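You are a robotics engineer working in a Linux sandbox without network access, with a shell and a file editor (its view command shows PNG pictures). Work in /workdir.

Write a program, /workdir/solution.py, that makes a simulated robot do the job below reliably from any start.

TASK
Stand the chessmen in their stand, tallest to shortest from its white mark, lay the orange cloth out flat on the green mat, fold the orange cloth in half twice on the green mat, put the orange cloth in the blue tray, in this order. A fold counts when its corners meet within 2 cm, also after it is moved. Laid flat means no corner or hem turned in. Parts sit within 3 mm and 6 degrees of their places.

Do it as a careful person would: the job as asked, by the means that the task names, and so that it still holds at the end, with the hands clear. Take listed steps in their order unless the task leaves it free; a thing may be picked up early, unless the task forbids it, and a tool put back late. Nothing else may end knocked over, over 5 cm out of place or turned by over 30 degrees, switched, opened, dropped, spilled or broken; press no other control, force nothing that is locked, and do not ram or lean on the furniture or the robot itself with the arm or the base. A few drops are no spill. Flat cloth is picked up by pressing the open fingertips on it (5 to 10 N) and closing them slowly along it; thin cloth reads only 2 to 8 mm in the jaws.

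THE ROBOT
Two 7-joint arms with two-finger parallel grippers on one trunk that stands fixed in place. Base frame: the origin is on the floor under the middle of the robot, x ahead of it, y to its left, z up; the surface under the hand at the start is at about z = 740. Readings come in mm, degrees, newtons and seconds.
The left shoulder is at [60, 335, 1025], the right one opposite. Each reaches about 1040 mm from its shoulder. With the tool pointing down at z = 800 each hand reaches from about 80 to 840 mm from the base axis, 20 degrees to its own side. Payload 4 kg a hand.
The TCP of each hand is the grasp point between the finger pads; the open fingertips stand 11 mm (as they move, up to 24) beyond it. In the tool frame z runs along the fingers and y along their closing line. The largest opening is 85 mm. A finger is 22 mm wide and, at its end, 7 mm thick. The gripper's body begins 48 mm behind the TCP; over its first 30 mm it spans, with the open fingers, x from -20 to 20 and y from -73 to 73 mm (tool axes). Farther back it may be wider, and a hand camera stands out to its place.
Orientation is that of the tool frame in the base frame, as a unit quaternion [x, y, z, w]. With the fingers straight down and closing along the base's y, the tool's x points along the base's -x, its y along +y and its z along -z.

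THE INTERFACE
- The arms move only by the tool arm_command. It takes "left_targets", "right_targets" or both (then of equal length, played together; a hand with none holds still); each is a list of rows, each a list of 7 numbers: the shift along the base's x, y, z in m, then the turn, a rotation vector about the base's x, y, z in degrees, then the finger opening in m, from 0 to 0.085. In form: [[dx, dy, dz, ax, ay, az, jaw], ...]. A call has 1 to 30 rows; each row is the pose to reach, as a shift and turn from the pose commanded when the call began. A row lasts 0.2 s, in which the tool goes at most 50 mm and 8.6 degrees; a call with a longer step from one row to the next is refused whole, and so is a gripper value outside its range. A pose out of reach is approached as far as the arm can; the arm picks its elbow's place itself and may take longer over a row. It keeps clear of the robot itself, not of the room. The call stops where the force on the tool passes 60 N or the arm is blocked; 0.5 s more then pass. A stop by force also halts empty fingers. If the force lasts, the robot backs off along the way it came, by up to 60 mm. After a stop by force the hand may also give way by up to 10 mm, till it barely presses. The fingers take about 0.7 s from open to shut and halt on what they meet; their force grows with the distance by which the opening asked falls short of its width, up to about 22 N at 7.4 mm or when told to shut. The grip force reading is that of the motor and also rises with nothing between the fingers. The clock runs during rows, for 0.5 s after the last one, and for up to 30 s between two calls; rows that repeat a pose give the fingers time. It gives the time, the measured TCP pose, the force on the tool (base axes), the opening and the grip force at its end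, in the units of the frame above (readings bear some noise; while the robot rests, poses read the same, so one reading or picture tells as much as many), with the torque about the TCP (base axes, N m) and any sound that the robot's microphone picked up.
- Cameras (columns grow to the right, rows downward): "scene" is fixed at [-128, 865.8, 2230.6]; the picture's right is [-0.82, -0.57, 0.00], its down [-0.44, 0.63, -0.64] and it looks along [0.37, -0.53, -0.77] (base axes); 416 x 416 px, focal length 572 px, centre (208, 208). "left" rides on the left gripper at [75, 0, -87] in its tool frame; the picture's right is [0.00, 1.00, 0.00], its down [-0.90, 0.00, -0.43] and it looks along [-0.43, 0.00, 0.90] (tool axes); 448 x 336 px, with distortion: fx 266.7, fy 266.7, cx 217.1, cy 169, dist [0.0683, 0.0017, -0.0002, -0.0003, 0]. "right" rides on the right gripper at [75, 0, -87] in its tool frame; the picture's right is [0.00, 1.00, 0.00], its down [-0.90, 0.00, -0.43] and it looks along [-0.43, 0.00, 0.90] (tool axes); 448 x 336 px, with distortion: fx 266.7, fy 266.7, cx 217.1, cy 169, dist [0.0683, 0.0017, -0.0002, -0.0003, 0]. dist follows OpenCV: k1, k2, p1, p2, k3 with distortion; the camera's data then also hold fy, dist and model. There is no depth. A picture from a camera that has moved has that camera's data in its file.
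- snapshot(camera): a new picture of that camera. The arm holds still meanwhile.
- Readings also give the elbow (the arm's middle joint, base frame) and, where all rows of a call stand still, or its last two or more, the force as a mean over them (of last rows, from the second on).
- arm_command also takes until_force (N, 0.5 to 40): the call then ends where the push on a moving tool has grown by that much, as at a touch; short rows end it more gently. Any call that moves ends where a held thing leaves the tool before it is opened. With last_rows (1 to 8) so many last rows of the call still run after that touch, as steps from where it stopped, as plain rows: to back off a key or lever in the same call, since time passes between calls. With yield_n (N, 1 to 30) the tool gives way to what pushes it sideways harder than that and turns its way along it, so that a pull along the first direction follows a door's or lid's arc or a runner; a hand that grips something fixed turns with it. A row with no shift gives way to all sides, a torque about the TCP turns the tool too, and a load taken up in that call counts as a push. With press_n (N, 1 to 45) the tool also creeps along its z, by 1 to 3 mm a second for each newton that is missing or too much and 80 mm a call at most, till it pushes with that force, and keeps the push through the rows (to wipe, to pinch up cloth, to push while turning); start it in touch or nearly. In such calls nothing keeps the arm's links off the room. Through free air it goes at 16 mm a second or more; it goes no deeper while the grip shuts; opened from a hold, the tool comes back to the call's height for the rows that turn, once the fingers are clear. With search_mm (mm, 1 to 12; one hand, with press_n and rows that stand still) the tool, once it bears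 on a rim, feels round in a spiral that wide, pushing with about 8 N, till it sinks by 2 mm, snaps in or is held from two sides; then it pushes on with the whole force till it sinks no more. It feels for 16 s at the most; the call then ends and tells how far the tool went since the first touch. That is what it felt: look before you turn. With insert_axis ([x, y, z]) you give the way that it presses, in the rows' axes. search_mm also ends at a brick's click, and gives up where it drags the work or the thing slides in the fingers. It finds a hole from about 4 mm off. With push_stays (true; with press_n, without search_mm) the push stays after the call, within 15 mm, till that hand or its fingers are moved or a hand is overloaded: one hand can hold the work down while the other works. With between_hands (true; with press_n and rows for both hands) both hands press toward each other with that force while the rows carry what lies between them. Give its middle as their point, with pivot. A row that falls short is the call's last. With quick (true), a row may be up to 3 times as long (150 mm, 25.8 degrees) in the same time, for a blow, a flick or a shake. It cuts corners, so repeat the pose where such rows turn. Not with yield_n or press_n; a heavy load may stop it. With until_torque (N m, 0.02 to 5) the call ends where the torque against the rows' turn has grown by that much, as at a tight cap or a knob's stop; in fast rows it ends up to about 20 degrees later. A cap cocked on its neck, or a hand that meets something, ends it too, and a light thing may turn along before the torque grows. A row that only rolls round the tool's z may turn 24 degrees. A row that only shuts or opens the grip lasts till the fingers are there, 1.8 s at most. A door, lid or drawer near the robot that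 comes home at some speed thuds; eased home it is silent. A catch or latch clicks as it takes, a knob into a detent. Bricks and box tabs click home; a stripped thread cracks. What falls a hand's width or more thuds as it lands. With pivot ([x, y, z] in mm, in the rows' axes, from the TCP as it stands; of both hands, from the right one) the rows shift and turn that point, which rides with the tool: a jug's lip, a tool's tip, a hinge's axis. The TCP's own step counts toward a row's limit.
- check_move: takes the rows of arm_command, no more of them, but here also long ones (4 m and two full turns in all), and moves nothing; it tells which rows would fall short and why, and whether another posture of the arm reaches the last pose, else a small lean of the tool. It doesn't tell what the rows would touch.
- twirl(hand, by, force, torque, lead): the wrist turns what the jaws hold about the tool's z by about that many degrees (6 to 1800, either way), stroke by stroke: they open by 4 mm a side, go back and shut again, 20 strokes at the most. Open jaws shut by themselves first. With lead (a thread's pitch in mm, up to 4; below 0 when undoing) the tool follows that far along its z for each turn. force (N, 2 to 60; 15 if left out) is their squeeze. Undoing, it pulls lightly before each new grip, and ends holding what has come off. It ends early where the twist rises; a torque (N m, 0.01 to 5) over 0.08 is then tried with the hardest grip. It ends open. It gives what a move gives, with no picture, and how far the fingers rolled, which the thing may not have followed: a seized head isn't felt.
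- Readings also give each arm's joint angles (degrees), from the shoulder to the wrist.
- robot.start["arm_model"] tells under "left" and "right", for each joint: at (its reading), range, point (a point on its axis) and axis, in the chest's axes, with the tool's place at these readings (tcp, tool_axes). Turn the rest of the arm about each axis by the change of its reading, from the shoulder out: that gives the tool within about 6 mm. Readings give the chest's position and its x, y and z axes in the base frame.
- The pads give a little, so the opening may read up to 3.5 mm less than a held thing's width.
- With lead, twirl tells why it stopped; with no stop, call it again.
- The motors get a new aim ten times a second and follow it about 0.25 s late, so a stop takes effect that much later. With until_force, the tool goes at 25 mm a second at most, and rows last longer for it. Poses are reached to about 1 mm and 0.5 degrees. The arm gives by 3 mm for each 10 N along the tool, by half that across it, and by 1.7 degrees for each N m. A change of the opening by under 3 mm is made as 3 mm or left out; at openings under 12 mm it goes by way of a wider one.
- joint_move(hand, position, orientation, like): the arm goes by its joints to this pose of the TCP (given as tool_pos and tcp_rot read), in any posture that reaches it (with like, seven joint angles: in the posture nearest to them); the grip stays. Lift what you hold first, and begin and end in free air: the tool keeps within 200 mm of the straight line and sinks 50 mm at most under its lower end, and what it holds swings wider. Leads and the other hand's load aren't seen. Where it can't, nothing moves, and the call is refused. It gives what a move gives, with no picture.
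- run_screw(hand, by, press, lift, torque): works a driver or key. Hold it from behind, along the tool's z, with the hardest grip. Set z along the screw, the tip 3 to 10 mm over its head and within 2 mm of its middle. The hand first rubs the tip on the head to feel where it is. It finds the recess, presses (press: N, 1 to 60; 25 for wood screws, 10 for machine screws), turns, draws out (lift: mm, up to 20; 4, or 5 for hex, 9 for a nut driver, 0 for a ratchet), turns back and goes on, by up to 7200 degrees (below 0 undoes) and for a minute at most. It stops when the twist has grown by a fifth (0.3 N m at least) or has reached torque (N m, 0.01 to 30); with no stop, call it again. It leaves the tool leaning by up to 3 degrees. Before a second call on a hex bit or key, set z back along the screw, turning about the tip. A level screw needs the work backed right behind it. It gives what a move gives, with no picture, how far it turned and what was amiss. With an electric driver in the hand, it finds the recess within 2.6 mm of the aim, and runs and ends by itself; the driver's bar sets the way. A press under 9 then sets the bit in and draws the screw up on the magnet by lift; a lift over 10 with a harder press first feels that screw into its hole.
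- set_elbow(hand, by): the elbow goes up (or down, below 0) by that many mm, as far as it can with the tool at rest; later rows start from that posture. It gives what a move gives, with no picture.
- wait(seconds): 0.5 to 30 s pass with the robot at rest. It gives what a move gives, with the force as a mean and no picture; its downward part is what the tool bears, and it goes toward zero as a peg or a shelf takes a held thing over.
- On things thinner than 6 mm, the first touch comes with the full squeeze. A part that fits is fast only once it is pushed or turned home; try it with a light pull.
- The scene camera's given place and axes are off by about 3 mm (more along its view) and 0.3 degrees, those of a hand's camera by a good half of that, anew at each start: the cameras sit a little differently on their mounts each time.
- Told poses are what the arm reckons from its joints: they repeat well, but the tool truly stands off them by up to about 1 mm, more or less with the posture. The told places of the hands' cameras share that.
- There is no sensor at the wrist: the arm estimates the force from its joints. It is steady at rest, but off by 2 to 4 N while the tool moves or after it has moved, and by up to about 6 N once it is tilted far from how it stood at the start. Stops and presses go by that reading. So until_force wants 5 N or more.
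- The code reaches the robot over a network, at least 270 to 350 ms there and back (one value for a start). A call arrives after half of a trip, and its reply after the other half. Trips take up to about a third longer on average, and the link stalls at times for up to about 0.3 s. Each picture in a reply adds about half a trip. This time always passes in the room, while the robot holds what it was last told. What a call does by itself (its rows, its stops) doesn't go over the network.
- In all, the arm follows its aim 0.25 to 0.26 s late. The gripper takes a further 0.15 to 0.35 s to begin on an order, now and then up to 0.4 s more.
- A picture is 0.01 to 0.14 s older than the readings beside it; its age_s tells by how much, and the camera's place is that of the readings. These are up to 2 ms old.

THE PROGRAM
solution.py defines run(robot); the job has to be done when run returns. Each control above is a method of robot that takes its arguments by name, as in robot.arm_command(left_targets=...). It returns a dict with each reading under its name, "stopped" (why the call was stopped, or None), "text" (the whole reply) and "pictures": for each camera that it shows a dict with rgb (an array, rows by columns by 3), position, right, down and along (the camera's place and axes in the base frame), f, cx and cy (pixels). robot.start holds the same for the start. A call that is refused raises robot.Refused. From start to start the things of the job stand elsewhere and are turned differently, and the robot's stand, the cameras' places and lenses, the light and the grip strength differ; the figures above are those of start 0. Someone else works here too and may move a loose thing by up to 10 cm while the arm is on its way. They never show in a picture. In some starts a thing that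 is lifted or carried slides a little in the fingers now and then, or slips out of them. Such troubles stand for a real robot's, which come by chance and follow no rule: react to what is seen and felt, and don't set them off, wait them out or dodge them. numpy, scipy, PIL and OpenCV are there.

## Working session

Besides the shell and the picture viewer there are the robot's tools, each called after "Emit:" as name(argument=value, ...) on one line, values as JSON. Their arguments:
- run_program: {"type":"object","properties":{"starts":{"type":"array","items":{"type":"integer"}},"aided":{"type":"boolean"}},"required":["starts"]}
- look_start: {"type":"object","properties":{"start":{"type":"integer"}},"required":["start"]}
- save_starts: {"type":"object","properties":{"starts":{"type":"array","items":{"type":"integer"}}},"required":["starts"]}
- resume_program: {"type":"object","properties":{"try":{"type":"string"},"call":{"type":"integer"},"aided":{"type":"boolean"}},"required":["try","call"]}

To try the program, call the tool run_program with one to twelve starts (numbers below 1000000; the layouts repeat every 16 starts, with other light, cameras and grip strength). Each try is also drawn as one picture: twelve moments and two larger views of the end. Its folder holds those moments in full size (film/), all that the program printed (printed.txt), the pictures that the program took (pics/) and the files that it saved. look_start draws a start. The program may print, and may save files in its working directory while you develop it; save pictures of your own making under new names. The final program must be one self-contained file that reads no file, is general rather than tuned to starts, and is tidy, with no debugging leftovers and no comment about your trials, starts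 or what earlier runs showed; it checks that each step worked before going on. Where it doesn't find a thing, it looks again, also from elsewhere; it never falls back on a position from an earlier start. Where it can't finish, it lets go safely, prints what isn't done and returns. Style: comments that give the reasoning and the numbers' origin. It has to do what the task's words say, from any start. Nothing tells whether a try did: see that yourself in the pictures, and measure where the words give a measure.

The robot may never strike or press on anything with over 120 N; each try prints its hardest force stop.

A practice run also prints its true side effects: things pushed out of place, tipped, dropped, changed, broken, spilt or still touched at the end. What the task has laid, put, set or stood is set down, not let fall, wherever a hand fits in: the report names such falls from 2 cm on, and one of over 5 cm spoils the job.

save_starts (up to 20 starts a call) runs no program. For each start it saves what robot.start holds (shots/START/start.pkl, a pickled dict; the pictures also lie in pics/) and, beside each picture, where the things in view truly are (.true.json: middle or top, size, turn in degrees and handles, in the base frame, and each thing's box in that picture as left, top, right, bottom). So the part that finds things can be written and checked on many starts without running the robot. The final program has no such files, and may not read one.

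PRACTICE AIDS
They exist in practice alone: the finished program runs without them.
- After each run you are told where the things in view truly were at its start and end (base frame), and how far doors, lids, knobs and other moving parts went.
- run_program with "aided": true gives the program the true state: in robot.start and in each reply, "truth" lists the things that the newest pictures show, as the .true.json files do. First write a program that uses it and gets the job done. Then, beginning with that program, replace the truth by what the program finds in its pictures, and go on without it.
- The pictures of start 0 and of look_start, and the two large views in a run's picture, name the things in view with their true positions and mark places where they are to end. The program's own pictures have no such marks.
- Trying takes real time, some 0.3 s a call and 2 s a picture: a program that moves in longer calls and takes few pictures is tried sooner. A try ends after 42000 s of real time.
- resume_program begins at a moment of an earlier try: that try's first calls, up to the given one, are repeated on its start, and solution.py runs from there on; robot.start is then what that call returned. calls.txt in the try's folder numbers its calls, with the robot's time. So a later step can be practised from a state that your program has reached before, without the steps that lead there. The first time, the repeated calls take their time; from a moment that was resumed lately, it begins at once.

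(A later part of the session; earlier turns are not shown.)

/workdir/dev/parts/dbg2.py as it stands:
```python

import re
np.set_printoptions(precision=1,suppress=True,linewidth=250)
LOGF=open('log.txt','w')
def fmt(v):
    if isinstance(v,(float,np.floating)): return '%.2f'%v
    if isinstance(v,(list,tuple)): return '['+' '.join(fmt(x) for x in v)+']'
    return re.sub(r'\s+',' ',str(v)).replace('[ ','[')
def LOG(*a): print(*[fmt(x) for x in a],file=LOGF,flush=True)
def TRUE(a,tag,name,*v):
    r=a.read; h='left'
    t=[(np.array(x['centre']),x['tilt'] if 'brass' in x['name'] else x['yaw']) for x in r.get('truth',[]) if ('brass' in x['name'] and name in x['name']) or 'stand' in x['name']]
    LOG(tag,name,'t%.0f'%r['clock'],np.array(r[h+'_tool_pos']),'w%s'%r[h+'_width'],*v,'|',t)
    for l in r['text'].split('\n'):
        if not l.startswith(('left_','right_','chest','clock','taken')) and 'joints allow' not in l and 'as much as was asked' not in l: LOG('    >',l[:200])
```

View /workdir/dev/v.png

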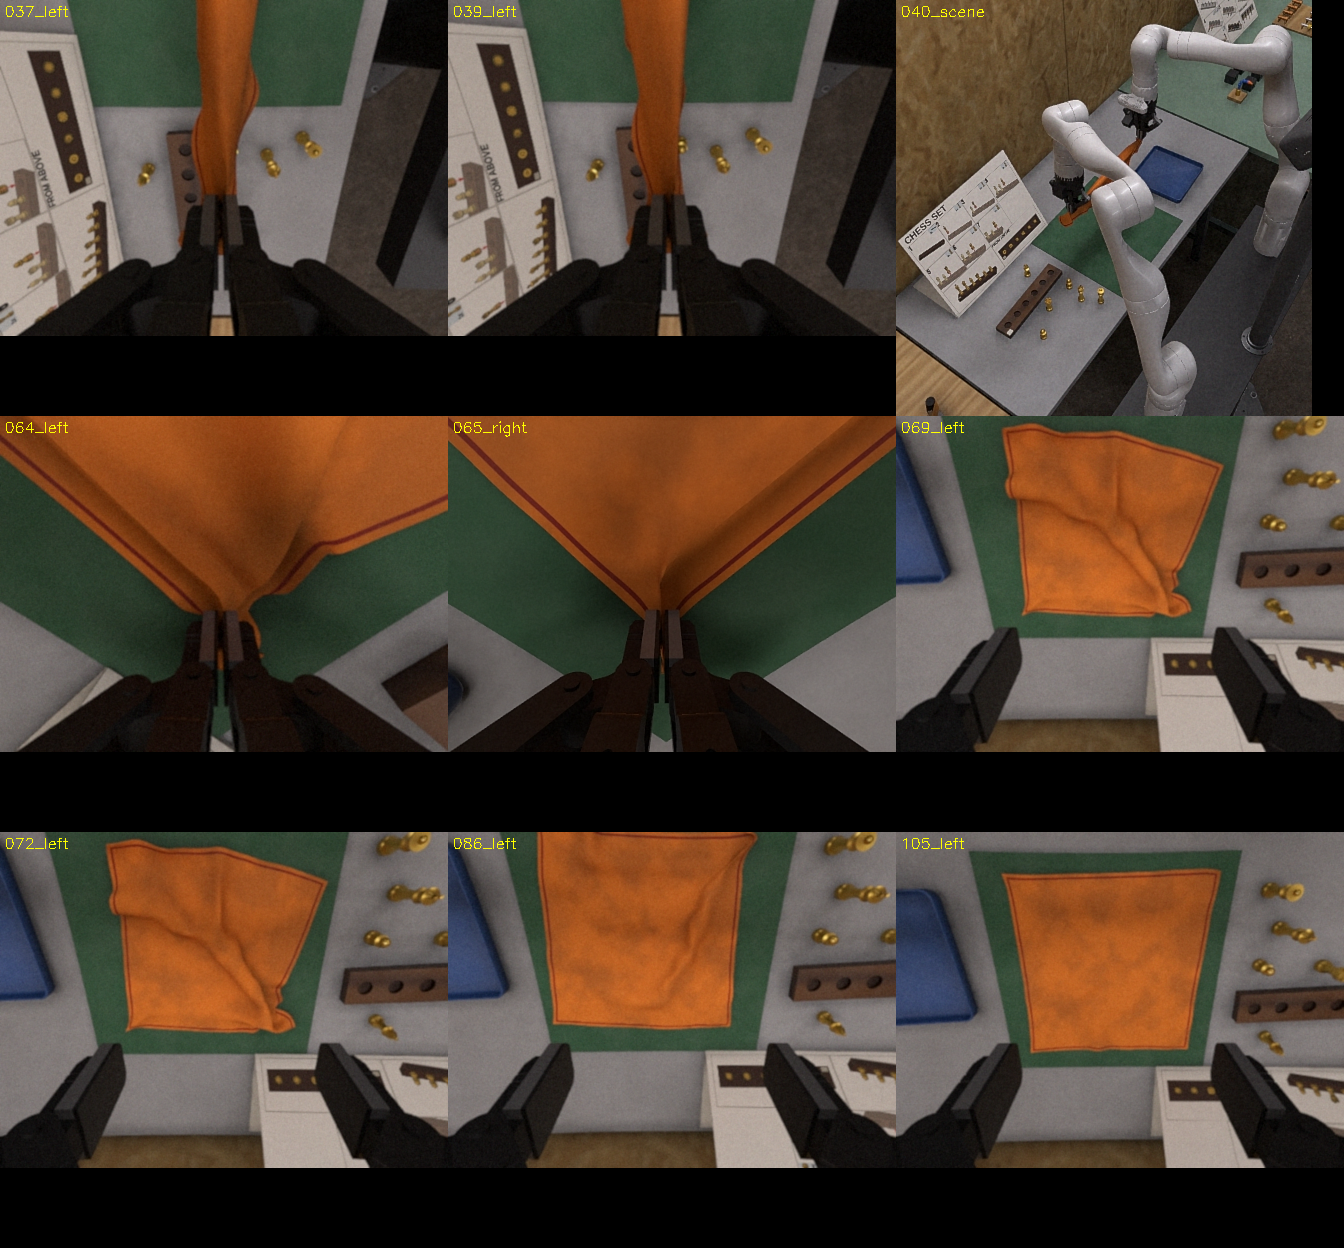

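```bash
cd /workdir && ls && ls dev dev/parts && wc -l dev/parts/* && cat dev/mk.sh && cat dev/parts/10_motion.py
```

```text
dev
pics
runs
shots
solution.py
start0
dev:
kin.py
last.sh
lib.py
m_left.png
m_right.png
m_scene.png
mk.sh
mont.py
parts
t1.py
t10.py
t2.py
t3.py
t4.py
t5.py
t6.py
t7.py
t8.py
t9.py
tile.py
truth.py
v.png
v2.png

dev/parts:
10_motion.py
20_camera.py
25_room.py
30_chess_sight.py
40_station.py
50_chess.py
base0.py
dbg.py
dbg2.py
exp1.py
run.py
  203 dev/parts/10_motion.py
  172 dev/parts/20_camera.py
   75 dev/parts/25_room.py
  280 dev/parts/30_chess_sight.py
   77 dev/parts/40_station.py
  330 dev/parts/50_chess.py
  166 dev/parts/base0.py
   16 dev/parts/dbg.py
   15 dev/parts/dbg2.py
    8 dev/parts/exp1.py
    5 dev/parts/run.py
 1347 total
#!/bin/bash
cd /workdir/dev/parts; cat [0-9][0-9]_*.py dbg2.py ${1:-run.py} > /workdir/solution.py; python3 -c "import ast;ast.parse(open('/workdir/solution.py').read())"
import math

import cv2
import numpy as np
from scipy import ndimage, optimize
from scipy.spatial.transform import Rotation

HANDS = ("left", "right")
SIDE = {"left": 1, "right": -1}             # sign of y on a hand's own side
OTHER = {"left": "right", "right": "left"}

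# ---- The robot, from its description (mm, degrees, newtons)
SHOULDER = {"left": np.array([60.0, 335.0, 1025.0]), "right": np.array([60.0, -335.0, 1025.0])}
UPPER_ARM, FOREARM, WRIST_TO_TCP = 420.0, 315.0, 310.0      # lengths in the arm model
REACH = 726.0                               # shoulder to wrist, a little short of the straight arm
CAMERA_AT = np.array([75.0, 0.0, -87.0])    # a hand's camera in its tool frame
CAMERA_AXES = np.array([[0.0, 1.0, 0.0], [-0.903, 0.0, -0.43], [-0.43, 0.0, 0.903]]).T    # its right, down, along
DOWN = np.diag([-1.0, 1.0, -1.0])           # fingers down, camera toward the robot: yaw 0
OPEN = 85.0
TABLE = 740.0
WORK_AREA = ((200.0, -640.0), (960.0, 620.0))               # what the hands reach of the table


class GiveUp(Exception):
    """A step can't be finished; the text says what isn't done."""


def unit(v):
    v = np.asarray(v, float)
    return v / max(np.linalg.norm(v), 1e-9)


def norm(v):
    return float(np.linalg.norm(v))


def heading(v):
    return math.degrees(math.atan2(v[1], v[0]))


def toward(degrees):
    return np.array([math.cos(math.radians(degrees)), math.sin(math.radians(degrees))])


def across(v):
    """v turned a quarter to the left."""
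    return np.array([-v[1], v[0]])


def wrap(degrees, period=360.0):
    return (degrees + period / 2) % period - period / 2


def tip_length(jaw):
    """How far the fingertips stand beyond the TCP: they swing on an arc from 11 mm (open) to 24."""
    return 24.0 - 60.0 + math.sqrt(60.0 ** 2 - (jaw / 2 - 5.0) ** 2)


class Pose:
    """A hand's place, yaw (not wrapped), lean (the way the wrist leans, in degrees) and opening."""

    def __init__(self, p, yaw, lean=(0.0, 0.0), jaw=OPEN):
        self.p, self.yaw = np.array(p, float), float(yaw)
        self.lean, self.jaw = np.array(lean, float), float(jaw)

    def but(self, p=None, yaw=None, lean=None, jaw=None, by=(0.0, 0.0, 0.0)):
        return Pose((self.p if p is None else np.array(p, float)) + by, self.yaw if yaw is None else yaw,
                    self.lean if lean is None else lean, self.jaw if jaw is None else jaw)

    @property
    def axes(self):
        tip = Rotation.from_rotvec([-self.lean[1], self.lean[0], 0.0], degrees=True)
        return (tip * Rotation.from_euler("z", self.yaw, degrees=True)).as_matrix() @ DOWN

    @property
    def wrist(self):
        return self.p - self.axes[:, 2] * WRIST_TO_TCP

    @property
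    def tips(self):
        """The point between the fingertips, at the height of their lowest edge (a finger is 22 mm wide)."""
        axes = self.axes
        drop = 11.0 * abs(axes[2, 0]) + self.jaw / 2 * abs(axes[2, 1])
        return self.p + axes[:, 2] * tip_length(self.jaw) - [0.0, 0.0, drop]

    def with_tips(self, xy, z):
        return self.but(by=np.array([xy[0], xy[1], z]) - self.tips)


def yaw_range(hand, xy):
    """The last joint is at its end when the camera points back along the forearm: keep 12 degrees off that.
    The elbow stands outward, which turns the forearm inward by 10 degrees or more."""
    forearm = heading(np.asarray(xy[:2]) - SHOULDER[hand][:2]) - 10.0 * SIDE[hand]
    return (forearm + 12.0, forearm + 320.0) if hand == "left" else (forearm - 320.0, forearm - 12.0)


def yaw_for(hand, xy, camera_way):
    """The yaw within the last joint's range that puts the camera most nearly that way from the fingers."""
    low, high = yaw_range(hand, xy)
    middle = (low + high) / 2
    return float(np.clip(middle + wrap(heading(camera_way) - 180.0 - middle), low, high))


def yaws_closing_along(hand, xy, line):
    """The one or two yaws within the last joint's range at which the fingers close along that line."""
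    low, high = yaw_range(hand, xy)
    first = low + (heading(line) - 90.0 - low) % 180.0
    return [yaw for yaw in (first, first + 180.0) if yaw <= high]


def strain(hand, pose):
    """Above 0 where a pose is out of reach (mm), or bends the wrist too far back (5 to the degree)."""
    arm = pose.wrist - SHOULDER[hand]
    length = norm(arm)
    cosine = (length ** 2 + FOREARM ** 2 - UPPER_ARM ** 2) / (2 * length * FOREARM)
    # The forearm lies below the line to the wrist by up to that angle; by half of it with the elbow outward.
    rise = math.asin(arm[2] / length) - 0.5 * math.acos(np.clip(cosine, -1.0, 1.0))
    forearm = np.append(unit(arm[:2]) * math.cos(rise), math.sin(rise))
    bend = math.degrees(math.acos(np.clip(forearm @ pose.axes[:, 2], -1.0, 1.0)))
    return max(length - REACH, 5.0 * (bend - 110.0))


def in_reach(hand, pose, level_jaws=False, most=60):
    """The pose, leaned toward the shoulder as far as the reach needs; the fingertips keep their place.
    With level_jaws it leans only about the closing line, so that both fingers still touch a top."""
    way = unit((SHOULDER[hand] - pose.p)[:2])
    if level_jaws:
        side = toward(pose.yaw)
        way = side if side @ way > 0 else -side
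    tips, tried = pose.tips, []
    for angle in range(0, most + 1):
        leaned = pose.but(lean=pose.lean + way * angle).with_tips(tips[:2], tips[2])
        if strain(hand, leaned) <= 0:
            return leaned
        tried.append(leaned)
    return min(tried, key=lambda leaned: strain(hand, leaned))


class Arms:
    """Moves the hands along waypoints and keeps the newest readings."""

    def __init__(self, robot):
        self.robot = robot
        self.read = dict(robot.start)
        self.jaw = {hand: OPEN if self.width(hand) > 80 else self.width(hand) for hand in HANDS}

    def note(self, reply):
        self.read.update(reply)
        return reply["stopped"]

    def width(self, hand):
        return self.read[hand + "_width"]

    def force(self, hand):
        return np.array(self.read[hand + "_wrist_force"])

    def pose(self, hand):
        axes = Rotation.from_quat(self.read[hand + "_tcp_rot"]).as_matrix()
        up = -axes[:, 2]
        lean = unit(up[:2]) * math.degrees(math.acos(np.clip(up[2], -1.0, 1.0)))
        level = Pose((0, 0, 0), 0.0, lean).axes.T @ axes
        yaw = -heading(level[:2, 0])
        # The last joint reads 180 where the camera points back along the forearm: that unwraps the yaw.
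        forearm = heading(np.array(self.read[hand + "_tool_pos"]) - self.read[hand + "_elbow"])
        rough = forearm + SIDE[hand] * (180.0 - self.read[hand + "_joint angles"][6])
        return Pose(self.read[hand + "_tool_pos"], rough + wrap(yaw - rough), lean, self.jaw[hand])

    def follow(self, ways, step=45.0, rest=0, **options):
        """Plays {hand: [waypoints]} together, in rows of at most step mm and 8 degrees.
        Gives why it was stopped, or None."""
        poses = {hand: [self.pose(hand)] for hand in ways}
        for goals in zip(*ways.values()):
            pairs = [(poses[hand][-1], goal) for hand, goal in zip(ways, goals)]
            count = max(math.ceil(max(norm(b.p - a.p) / step, 1e-6,
                                      math.hypot(b.yaw - a.yaw, norm(b.lean - a.lean)) / 7.5)) for a, b in pairs)
            for hand, (a, b) in zip(ways, pairs):
                poses[hand] += [Pose(a.p + (b.p - a.p) * f, a.yaw + (b.yaw - a.yaw) * f,
                                     a.lean + (b.lean - a.lean) * f, b.jaw) for f in np.arange(1, count + 1) / count]
        poses = {hand: way[1:] + way[-1:] * rest for hand, way in poses.items()}
        # 22 rows turn by less than half a turn, so that a row's rotation vector is never ambiguous.
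        for first in range(0, len(next(iter(poses.values()))), 22):
            rows = {}
            for hand, way in poses.items():
                now = self.pose(hand)
                rows[hand + "_targets"] = [
                    [*((pose.p - now.p) / 1000), *Rotation.from_matrix(pose.axes @ now.axes.T).as_rotvec(degrees=True),
                     pose.jaw / 1000] for pose in way[first:first + 22]]
                self.jaw[hand] = way[first:first + 22][-1].jaw
            stopped = self.note(self.robot.arm_command(**rows, **options))
            if stopped:
                return stopped
        return None

    def move(self, hand, *way, **options):
        return self.follow({hand: list(way)}, **options)

    def shift(self, steps, **options):
        """Plain rows {hand: [(dx, dy, dz, opening)]} in mm from the commanded pose, which keeps a push up."""
        rows = {hand + "_targets": [[x / 1000, y / 1000, z / 1000, 0.0, 0.0, 0.0, jaw / 1000] for x, y, z, jaw in way]
                for hand, way in steps.items()}
        for hand, way in steps.items():
            self.jaw[hand] = way[-1][3]
        return self.note(self.robot.arm_command(**rows, **options))
```

```bash
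cd /workdir && cat dev/parts/20_camera.py dev/parts/25_room.py dev/parts/40_station.py
```

```text
# ---- Pictures

class Picture:
    """A hand camera's picture, white balanced, with the geometry that links its pixels to the base frame."""

    def __init__(self, shot, jaw, gains=(1.0, 1.0, 1.0)):
        self.rgb = np.asarray(shot["rgb"], np.float32) * np.float32(gains)
        self.position = np.array(shot["position"], float)
        self.axes = np.array([shot["right"], shot["down"], shot["along"]], float).T
        self.focus = np.array([shot["f"], shot.get("fy", shot["f"])], float)
        self.centre = np.array([shot["cx"], shot["cy"]], float)
        self.dist = np.array(shot.get("dist", np.zeros(5)), float)
        self.free = self.past_fingers(jaw)
        self.soft = cv2.GaussianBlur(self.rgb, (0, 0), 0.7)        # takes the grain out of colour ratios
        glare = ramp((self.soft / np.float32(gains))[..., :2].min(axis=-1), 228, 245)
        self.brass = np.maximum(brass(self.soft), glare)            # only brass mirrors the lamp so brightly

    def past_fingers(self, jaw):
        """1 where the gripper doesn't hide the view. The outline is the finger's, its links' and the body's."""
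        free = np.ones(self.rgb.shape[:2], np.uint8)
        tip, half = tip_length(jaw), jaw / 2
        for side in (-1, 1):
            finger = [(13, half - 2, tip + 3), (13, half + 11, tip + 3), (13, half - 2, tip - 40),
                      (15, half + 24, tip - 36)]
            links = [(15, half - 2, tip - 34), (21, half + 28, tip - 28), (21, 12, -55), (21, 75, -46), (21, 75, -55)]
            for part in (finger, links):
                points = np.array([(sign * x, side * y, z) for x, y, z in part for sign in (-1, 1)])
                outline = self.project((points - CAMERA_AT) @ CAMERA_AXES)
                cv2.fillConvexPoly(free, cv2.convexHull(np.round(outline).astype(np.int32)), 0)
        free[[0, -1], :], free[:, [0, -1]] = 0, 0
        return free.astype(np.float32)

    def project(self, local):
        depth = np.maximum(local[..., 2], 1e-3)
        x, y = np.clip(local[..., 0] / depth, -2.0, 2.0), np.clip(local[..., 1] / depth, -2.0, 2.0)
        k1, k2, p1, p2, k3 = self.dist
        r2 = np.minimum(x * x + y * y, 1.5)         # the lens model holds only as far as the picture goes
        radial = 1.0 + r2 * (k1 + r2 * (k2 + r2 * k3))
        bent = np.stack([x * radial + 2 * p1 * x * y + p2 * (r2 + 2 * x * x),
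                         y * radial + 2 * p2 * x * y + p1 * (r2 + 2 * y * y)], axis=-1)
        return np.where(local[..., 2:] > 1.0, bent * self.focus + self.centre, -1e4)

    def pixels(self, points):
        """Columns and rows of points (..., 3); far off the picture for those behind the camera."""
        return self.project((np.asarray(points, float) - self.position) @ self.axes)

    def rays(self, pixels):
        lens = np.array([[self.focus[0], 0, self.centre[0]], [0, self.focus[1], self.centre[1]], [0, 0, 1]])
        flat = cv2.undistortPoints(np.asarray(pixels, float).reshape(-1, 1, 2), lens, self.dist).reshape(-1, 2)
        return (np.column_stack([flat, np.ones(len(flat))]) @ self.axes.T).reshape(np.shape(pixels)[:-1] + (3,))

    def sample(self, points, *images):
        """Images of this picture's size, read at points (rows, columns, 3); 0 off the picture."""
        at = self.pixels(points).astype(np.float32)
        return [cv2.remap(np.asarray(image, np.float32), at, None, cv2.INTER_LINEAR) for image in images]


def white_balance(shots):
    """Gains that turn the bare table, the commonest near-grey in wide views, to a grey of 130."""
    colours = np.concatenate([cv2.blur(np.asarray(shot["rgb"], np.float32), (5, 5))[:190:3, ::3].reshape(-1, 3)
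                              for shot in shots]) + 1.0
    # The gripper and the floor are dark, and no colour cast is as green as the mat.
    colours = colours[(colours.min(axis=1) > 45) & (colours[:, 1] < 1.14 * colours[:, [0, 2]].max(axis=1))]
    tint = np.log(colours[:, [0, 2]] / colours[:, [1]])
    counts, reds, blues = np.histogram2d(*tint.T, bins=40, range=[[-0.4, 0.4]] * 2)
    red, blue = np.unravel_index(np.argmax(ndimage.gaussian_filter(counts, 1.0)), counts.shape)
    grey = np.abs(tint - [reds[red] + 0.01, blues[blue] + 0.01]).max(axis=1) < 0.05
    return 130.0 / np.median(colours[grey], axis=0)


def ramp(value, low, high):
    return np.clip((value - low) / (high - low), 0.0, 1.0)


# How much a white balanced colour is that of a thing, from 0 to 1. Each ramp lies midway between the thing's
# own ratio and its neighbours'; the 12 added below keeps the grain of dark places out.

def brass(rgb):
    r, g, b = np.moveaxis(rgb, -1, 0)
    return ramp((np.minimum(r, g) - b) / (np.maximum(r, g) + 12), 0.13, 0.33)


def walnut(rgb):
    r, g, b = np.moveaxis(rgb, -1, 0)
    return ramp((r - g) / (r + 12), 0.04, 0.14) * (1 - ramp(r, 125, 160)) * (1 - ramp((g - b) / (r + 12), 0.22, 0.32))


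def green(rgb):
    r, g, b = np.moveaxis(rgb, -1, 0)
    return ramp((g - np.maximum(r, b)) / (g + 12), 0.08, 0.2) * (1 - ramp(r, 90, 110))


def blue(rgb):
    r, g, b = np.moveaxis(rgb, -1, 0)
    return ramp((b - np.maximum(r, g)) / (b + 12), 0.12, 0.26)


def orange(rgb):
    r, g, b = np.moveaxis(rgb, -1, 0)
    return ramp((r - g) / (r + 12), 0.27, 0.4) * ramp((r - b) / (r + 12), 0.45, 0.6)


class Grid:
    """A map of the table seen from above; its rows go along x and its columns along y."""

    def __init__(self, low, high, step):
        self.low, self.step = np.array(low, float), float(step)
        self.xy = np.moveaxis(np.mgrid[low[0]:high[0]:step, low[1]:high[1]:step], 0, -1).astype(float)

    def at(self, z):
        return np.concatenate([self.xy, np.full(self.xy.shape[:2] + (1,), float(z))], axis=-1)

    def place(self, cells):
        return self.low + np.asarray(cells, float) * self.step

    def mean(self, pictures, colour, z):
        """That colour's share at the height z, over the pictures that see each place."""
        total, seen = 0.0, 1e-3
        for picture in pictures:
            share, free = picture.sample(self.at(z), colour(picture.soft), picture.free)
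            total, seen = total + share * free, seen + free
        return np.float32(total / seen)


def climb(score, start, steps, halvings=3):
    """The values near start with the best score, and that score: steps along each, halved when none helps."""
    best, steps = np.array(start, float), np.array(steps, float)
    top = score(best)
    for _ in range(halvings + 1):
        for _ in range(12):
            tried = [best + sign * step for step in np.diag(steps) for sign in (-1, 1)]
            scores = [score(values) for values in tried]
            if max(scores) <= top:
                break
            best, top = tried[int(np.argmax(scores))], max(scores)
        steps /= 2
    return best, top


class Frame:
    """A middle and a turn on the table."""

    def __init__(self, middle, turn):
        self.middle, self.turn = np.array(middle, float), float(turn)

    def out(self, local):
        """From the frame's axes to the base frame; a height stays as it is."""
        local, u = np.asarray(local, float), toward(self.turn)
        xy = self.middle + local[..., :1] * u + local[..., 1:2] * across(u)
        return np.concatenate([xy, local[..., 2:]], axis=-1)

    def within(self, xy):
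        u = toward(self.turn)
        return (np.asarray(xy, float)[..., :2] - self.middle) @ np.array([u, across(u)]).T


def find_rectangle(share, grid, size, turns):
    """Where a map best shows a rectangle of that size with nothing alike around it, and how well (up to 1)."""
    half = math.ceil((norm(size) / 2 + 30) / grid.step)
    offsets = np.moveaxis(np.mgrid[-half:half + 1, -half:half + 1], 0, -1) * grid.step
    best = (None, -1.0)
    for turn in turns:
        beyond = (np.abs(Frame((0, 0), turn).within(offsets)) - np.array(size) / 2).max(axis=-1)
        inner, outer = 1 - ramp(beyond, -4, 1), ramp(beyond, -1, 4) * (beyond < 16)
        match = cv2.filter2D(share, -1, np.float32(inner / inner.sum() - outer / outer.sum()),
                             borderType=cv2.BORDER_CONSTANT)
        cell = np.unravel_index(np.argmax(match), match.shape)
        if match[cell] > best[1]:
            best = (Frame(grid.place(cell), turn), float(match[cell]))
    return best


# ---- What else is on the table

MAT_SIZE, MAT_TOP = 356.0, TABLE + 4.0
LEAFLET_WIDTH, LEAFLET_HEIGHT, LEAFLET_SLOPE = 420.0, 265.0, 70.0


def paper(rgb):
    r, g, b = np.moveaxis(rgb, -1, 0)
    return ramp((r - b) / (r + 12), 0.025, 0.055) * ramp(b, 100, 120)       # cream: warmer than the table


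def find_flat(pictures, colour, z, size):
    """The frame of a square thing of that colour and size, its first axis within 45 degrees of x; or None."""
    grid = Grid(*WORK_AREA, 6.0)
    rough, match = find_rectangle(grid.mean(pictures, colour, z), grid, (size, size), np.arange(-45.0, 45.0, 3.0))
    if match < 0.45:
        return None
    ways = np.repeat([toward(angle) for angle in (0, 90, 180, 270)], 20, axis=0)
    edges = ways * size / 2 + ways[:, ::-1] * np.tile(np.linspace(-0.42, 0.42, 20), 4)[:, None] * size
    sides = np.array([np.column_stack([edges + ways * gap, np.full(len(edges), z)]) for gap in (-3.0, 3.0)])
    shares = [colour(picture.soft) for picture in pictures]

    def contrast(values):
        read = [p.sample(Frame(values[:2], values[2]).out(sides), share, p.free) for p, share in zip(pictures, shares)]
        return sum(((share[0] - share[1]) * free.min(axis=0)).sum() for share, free in read)

    found, _ = climb(contrast, (*rough.middle, rough.turn), (4.0, 4.0, 1.6))
    return Frame(found[:2], found[2])


def largest(mask):
    labels, count = ndimage.label(mask)
    return labels == 1 + np.argmax(np.bincount(labels.ravel(), minlength=2)[1:])


def find_leaflet(pictures):
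    """The middle of the leaflet's foot, with the first axis pointing away from the robot; or None.
    The foot is a line as long as the leaflet is wide, with paper behind it and none in front."""
    grid = Grid(*WORK_AREA, 4.0)
    sheet, best = grid.mean(pictures, paper, TABLE), (None, 0.15)
    offsets = np.moveaxis(np.mgrid[-56:57, -56:57], 0, -1) * grid.step
    for turn in range(-30, 31, 2):
        ahead, along = np.moveaxis(Frame((0, 0), turn).within(offsets), -1, 0)
        behind, before = [(np.abs(ahead - middle) <= half) & (np.abs(along) < LEAFLET_WIDTH / 2)
                          for middle, half in ((10, 5), (-22, 25))]
        match = cv2.filter2D(sheet, -1, np.float32(behind / behind.sum() - before / before.sum()),
                             borderType=cv2.BORDER_CONSTANT)
        cell = np.unravel_index(np.argmax(match), match.shape)
        if match[cell] > best[1]:
            best = (Frame(grid.place(cell), turn), match[cell])
    return best[0]


def leaflet_points(leaflet):
    if leaflet is None:
        return np.zeros((0, 3))
    rise, along = np.meshgrid(np.arange(0.0, LEAFLET_HEIGHT + 1, 13.0), np.linspace(-0.52, 0.52, 30) * LEAFLET_WIDTH)
    return leaflet.out(np.stack([rise / math.tan(math.radians(LEAFLET_SLOPE)), along, TABLE + rise], -1).reshape(-1, 3))


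def clearance(pose, points):
    """The least gap between the hand and those points; below 0 where it would meet them."""
    if not len(points):
        return math.inf
    x, y, z = ((points - pose.p) @ pose.axes).T
    back, half = tip_length(pose.jaw) - z, pose.jaw / 2
    # Half widths of the fingers, their links, the gripper's body and the wrist, going back from the fingertips.
    steps = (0.0, 25.0, 45.0, 60.0, 100.0, 130.0)
    gripper = np.array([np.abs(x) - np.interp(back, steps, (11, 11, 20, 20, 38, 50)),
                        np.abs(y) - np.interp(back, steps, (half + 8, half + 14, half + 32, half + 45, 73, 50)), -back])
    camera = np.array([np.abs(x - 60.0) - 40.0, np.abs(y) - 35.0, np.abs(z + 100.0) - 30.0])
    return min(float((np.linalg.norm(np.maximum(box, 0.0), axis=0) + np.minimum(box.max(axis=0), 0.0)).min())
               for box in (gripper, camera))


# ---- The robot at its table

class LookAgain(Exception):
    """Things aren't as they were last seen."""


class Station(Arms):
    """The arms with their cameras, and what stays put around them: the mat and the leaflet."""
    POSTURE = [-30.0, 28.0, -55.0, 95.0, 25.0, 72.0, 115.0]        # elbow outward and up; both arms read alike
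    VIEWS = {"left": ((370, 300, 15), (580, 300, 15), (520, 150, 90), (520, 380, 90)),         # x, y, yaw
             "right": ((620, -300, -10), (560, -40, 0), (370, -60, 0), (370, -280, -10))}

    def __init__(self, robot):
        super().__init__(robot)
        self.gains, self.mat, self.leaflet = {}, None, None

    def shoot(self, hand):
        reply = self.robot.snapshot(camera=hand)
        self.read["truth"] = reply.get("truth", [])  # DEBUG
        return reply["pictures"][hand]

    def look(self, hand):
        return Picture(self.shoot(hand), self.width(hand), self.gains[hand])

    def survey(self, hand, turn=0, views=None):
        """Wide views from over the hand's side of the table; each further turn takes them from other places."""
        shift = toward(100.0 * turn) * min(turn, 2) * 25.0
        shots = []
        for x, y, yaw in views or self.VIEWS[hand]:
            xy = np.array([x, y]) + shift
            pose = Pose((*xy, 1060.0), np.clip(yaw, *yaw_range(hand, xy)), jaw=self.jaw[hand])
            self.move(hand, in_reach(hand, pose))
            shots.append(self.shoot(hand))
        if hand not in self.gains:
            self.gains[hand] = white_balance(shots)
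        return [Picture(shot, self.width(hand), self.gains[hand]) for shot in shots]

    def get_bearings(self):
        self.go_home(*HANDS)
        for turn in range(3):
            pictures = self.survey("right", turn)
            self.go_home("right")
            pictures += self.survey("left", turn)
            self.mat, self.leaflet = find_flat(pictures, green, MAT_TOP, MAT_SIZE), find_leaflet(pictures)
            LOG("mat", self.mat and (self.mat.middle, self.mat.turn), "leaflet", self.leaflet and (self.leaflet.middle, self.leaflet.turn))
            if self.mat is not None:
                return
        raise GiveUp("the green mat isn't in view")

    def past_mat(self, xy):
        """How far beyond the mat's edge that is; below 0 on the mat."""
        return np.abs(self.mat.within(xy)).max(axis=-1) - MAT_SIZE / 2

    def ground(self, xy):
        return np.where(self.past_mat(xy) < 0, MAT_TOP, TABLE)

    def on_leaflet(self, xy):
        """Whether a place lies behind the leaflet's foot, where its printed chessmen would seem to be."""
        if self.leaflet is None:
            return False
        ahead, along = self.leaflet.within(xy)
        return ahead > -6.0 and abs(along) < LEAFLET_WIDTH / 2 + ahead

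    def go_home(self, *hands):
        """Up and out of the way, in the posture that the yaw ranges count on."""
        for hand in hands:
            now, home = self.pose(hand), Pose((380.0, 420.0 * SIDE[hand], 1040.0), 50.0 * SIDE[hand], jaw=self.jaw[hand])
            if now.p[2] < 950:
                self.move(hand, in_reach(hand, now.but(p=(*now.p[:2], 960.0))))
            try:
                self.note(self.robot.joint_move(hand=hand, position=list(home.p), like=self.POSTURE,
                                                orientation=list(Rotation.from_matrix(home.axes).as_quat())))
            except self.robot.Refused as error:
                LOG("joint_move refused", error)
                self.move(hand, home)
```

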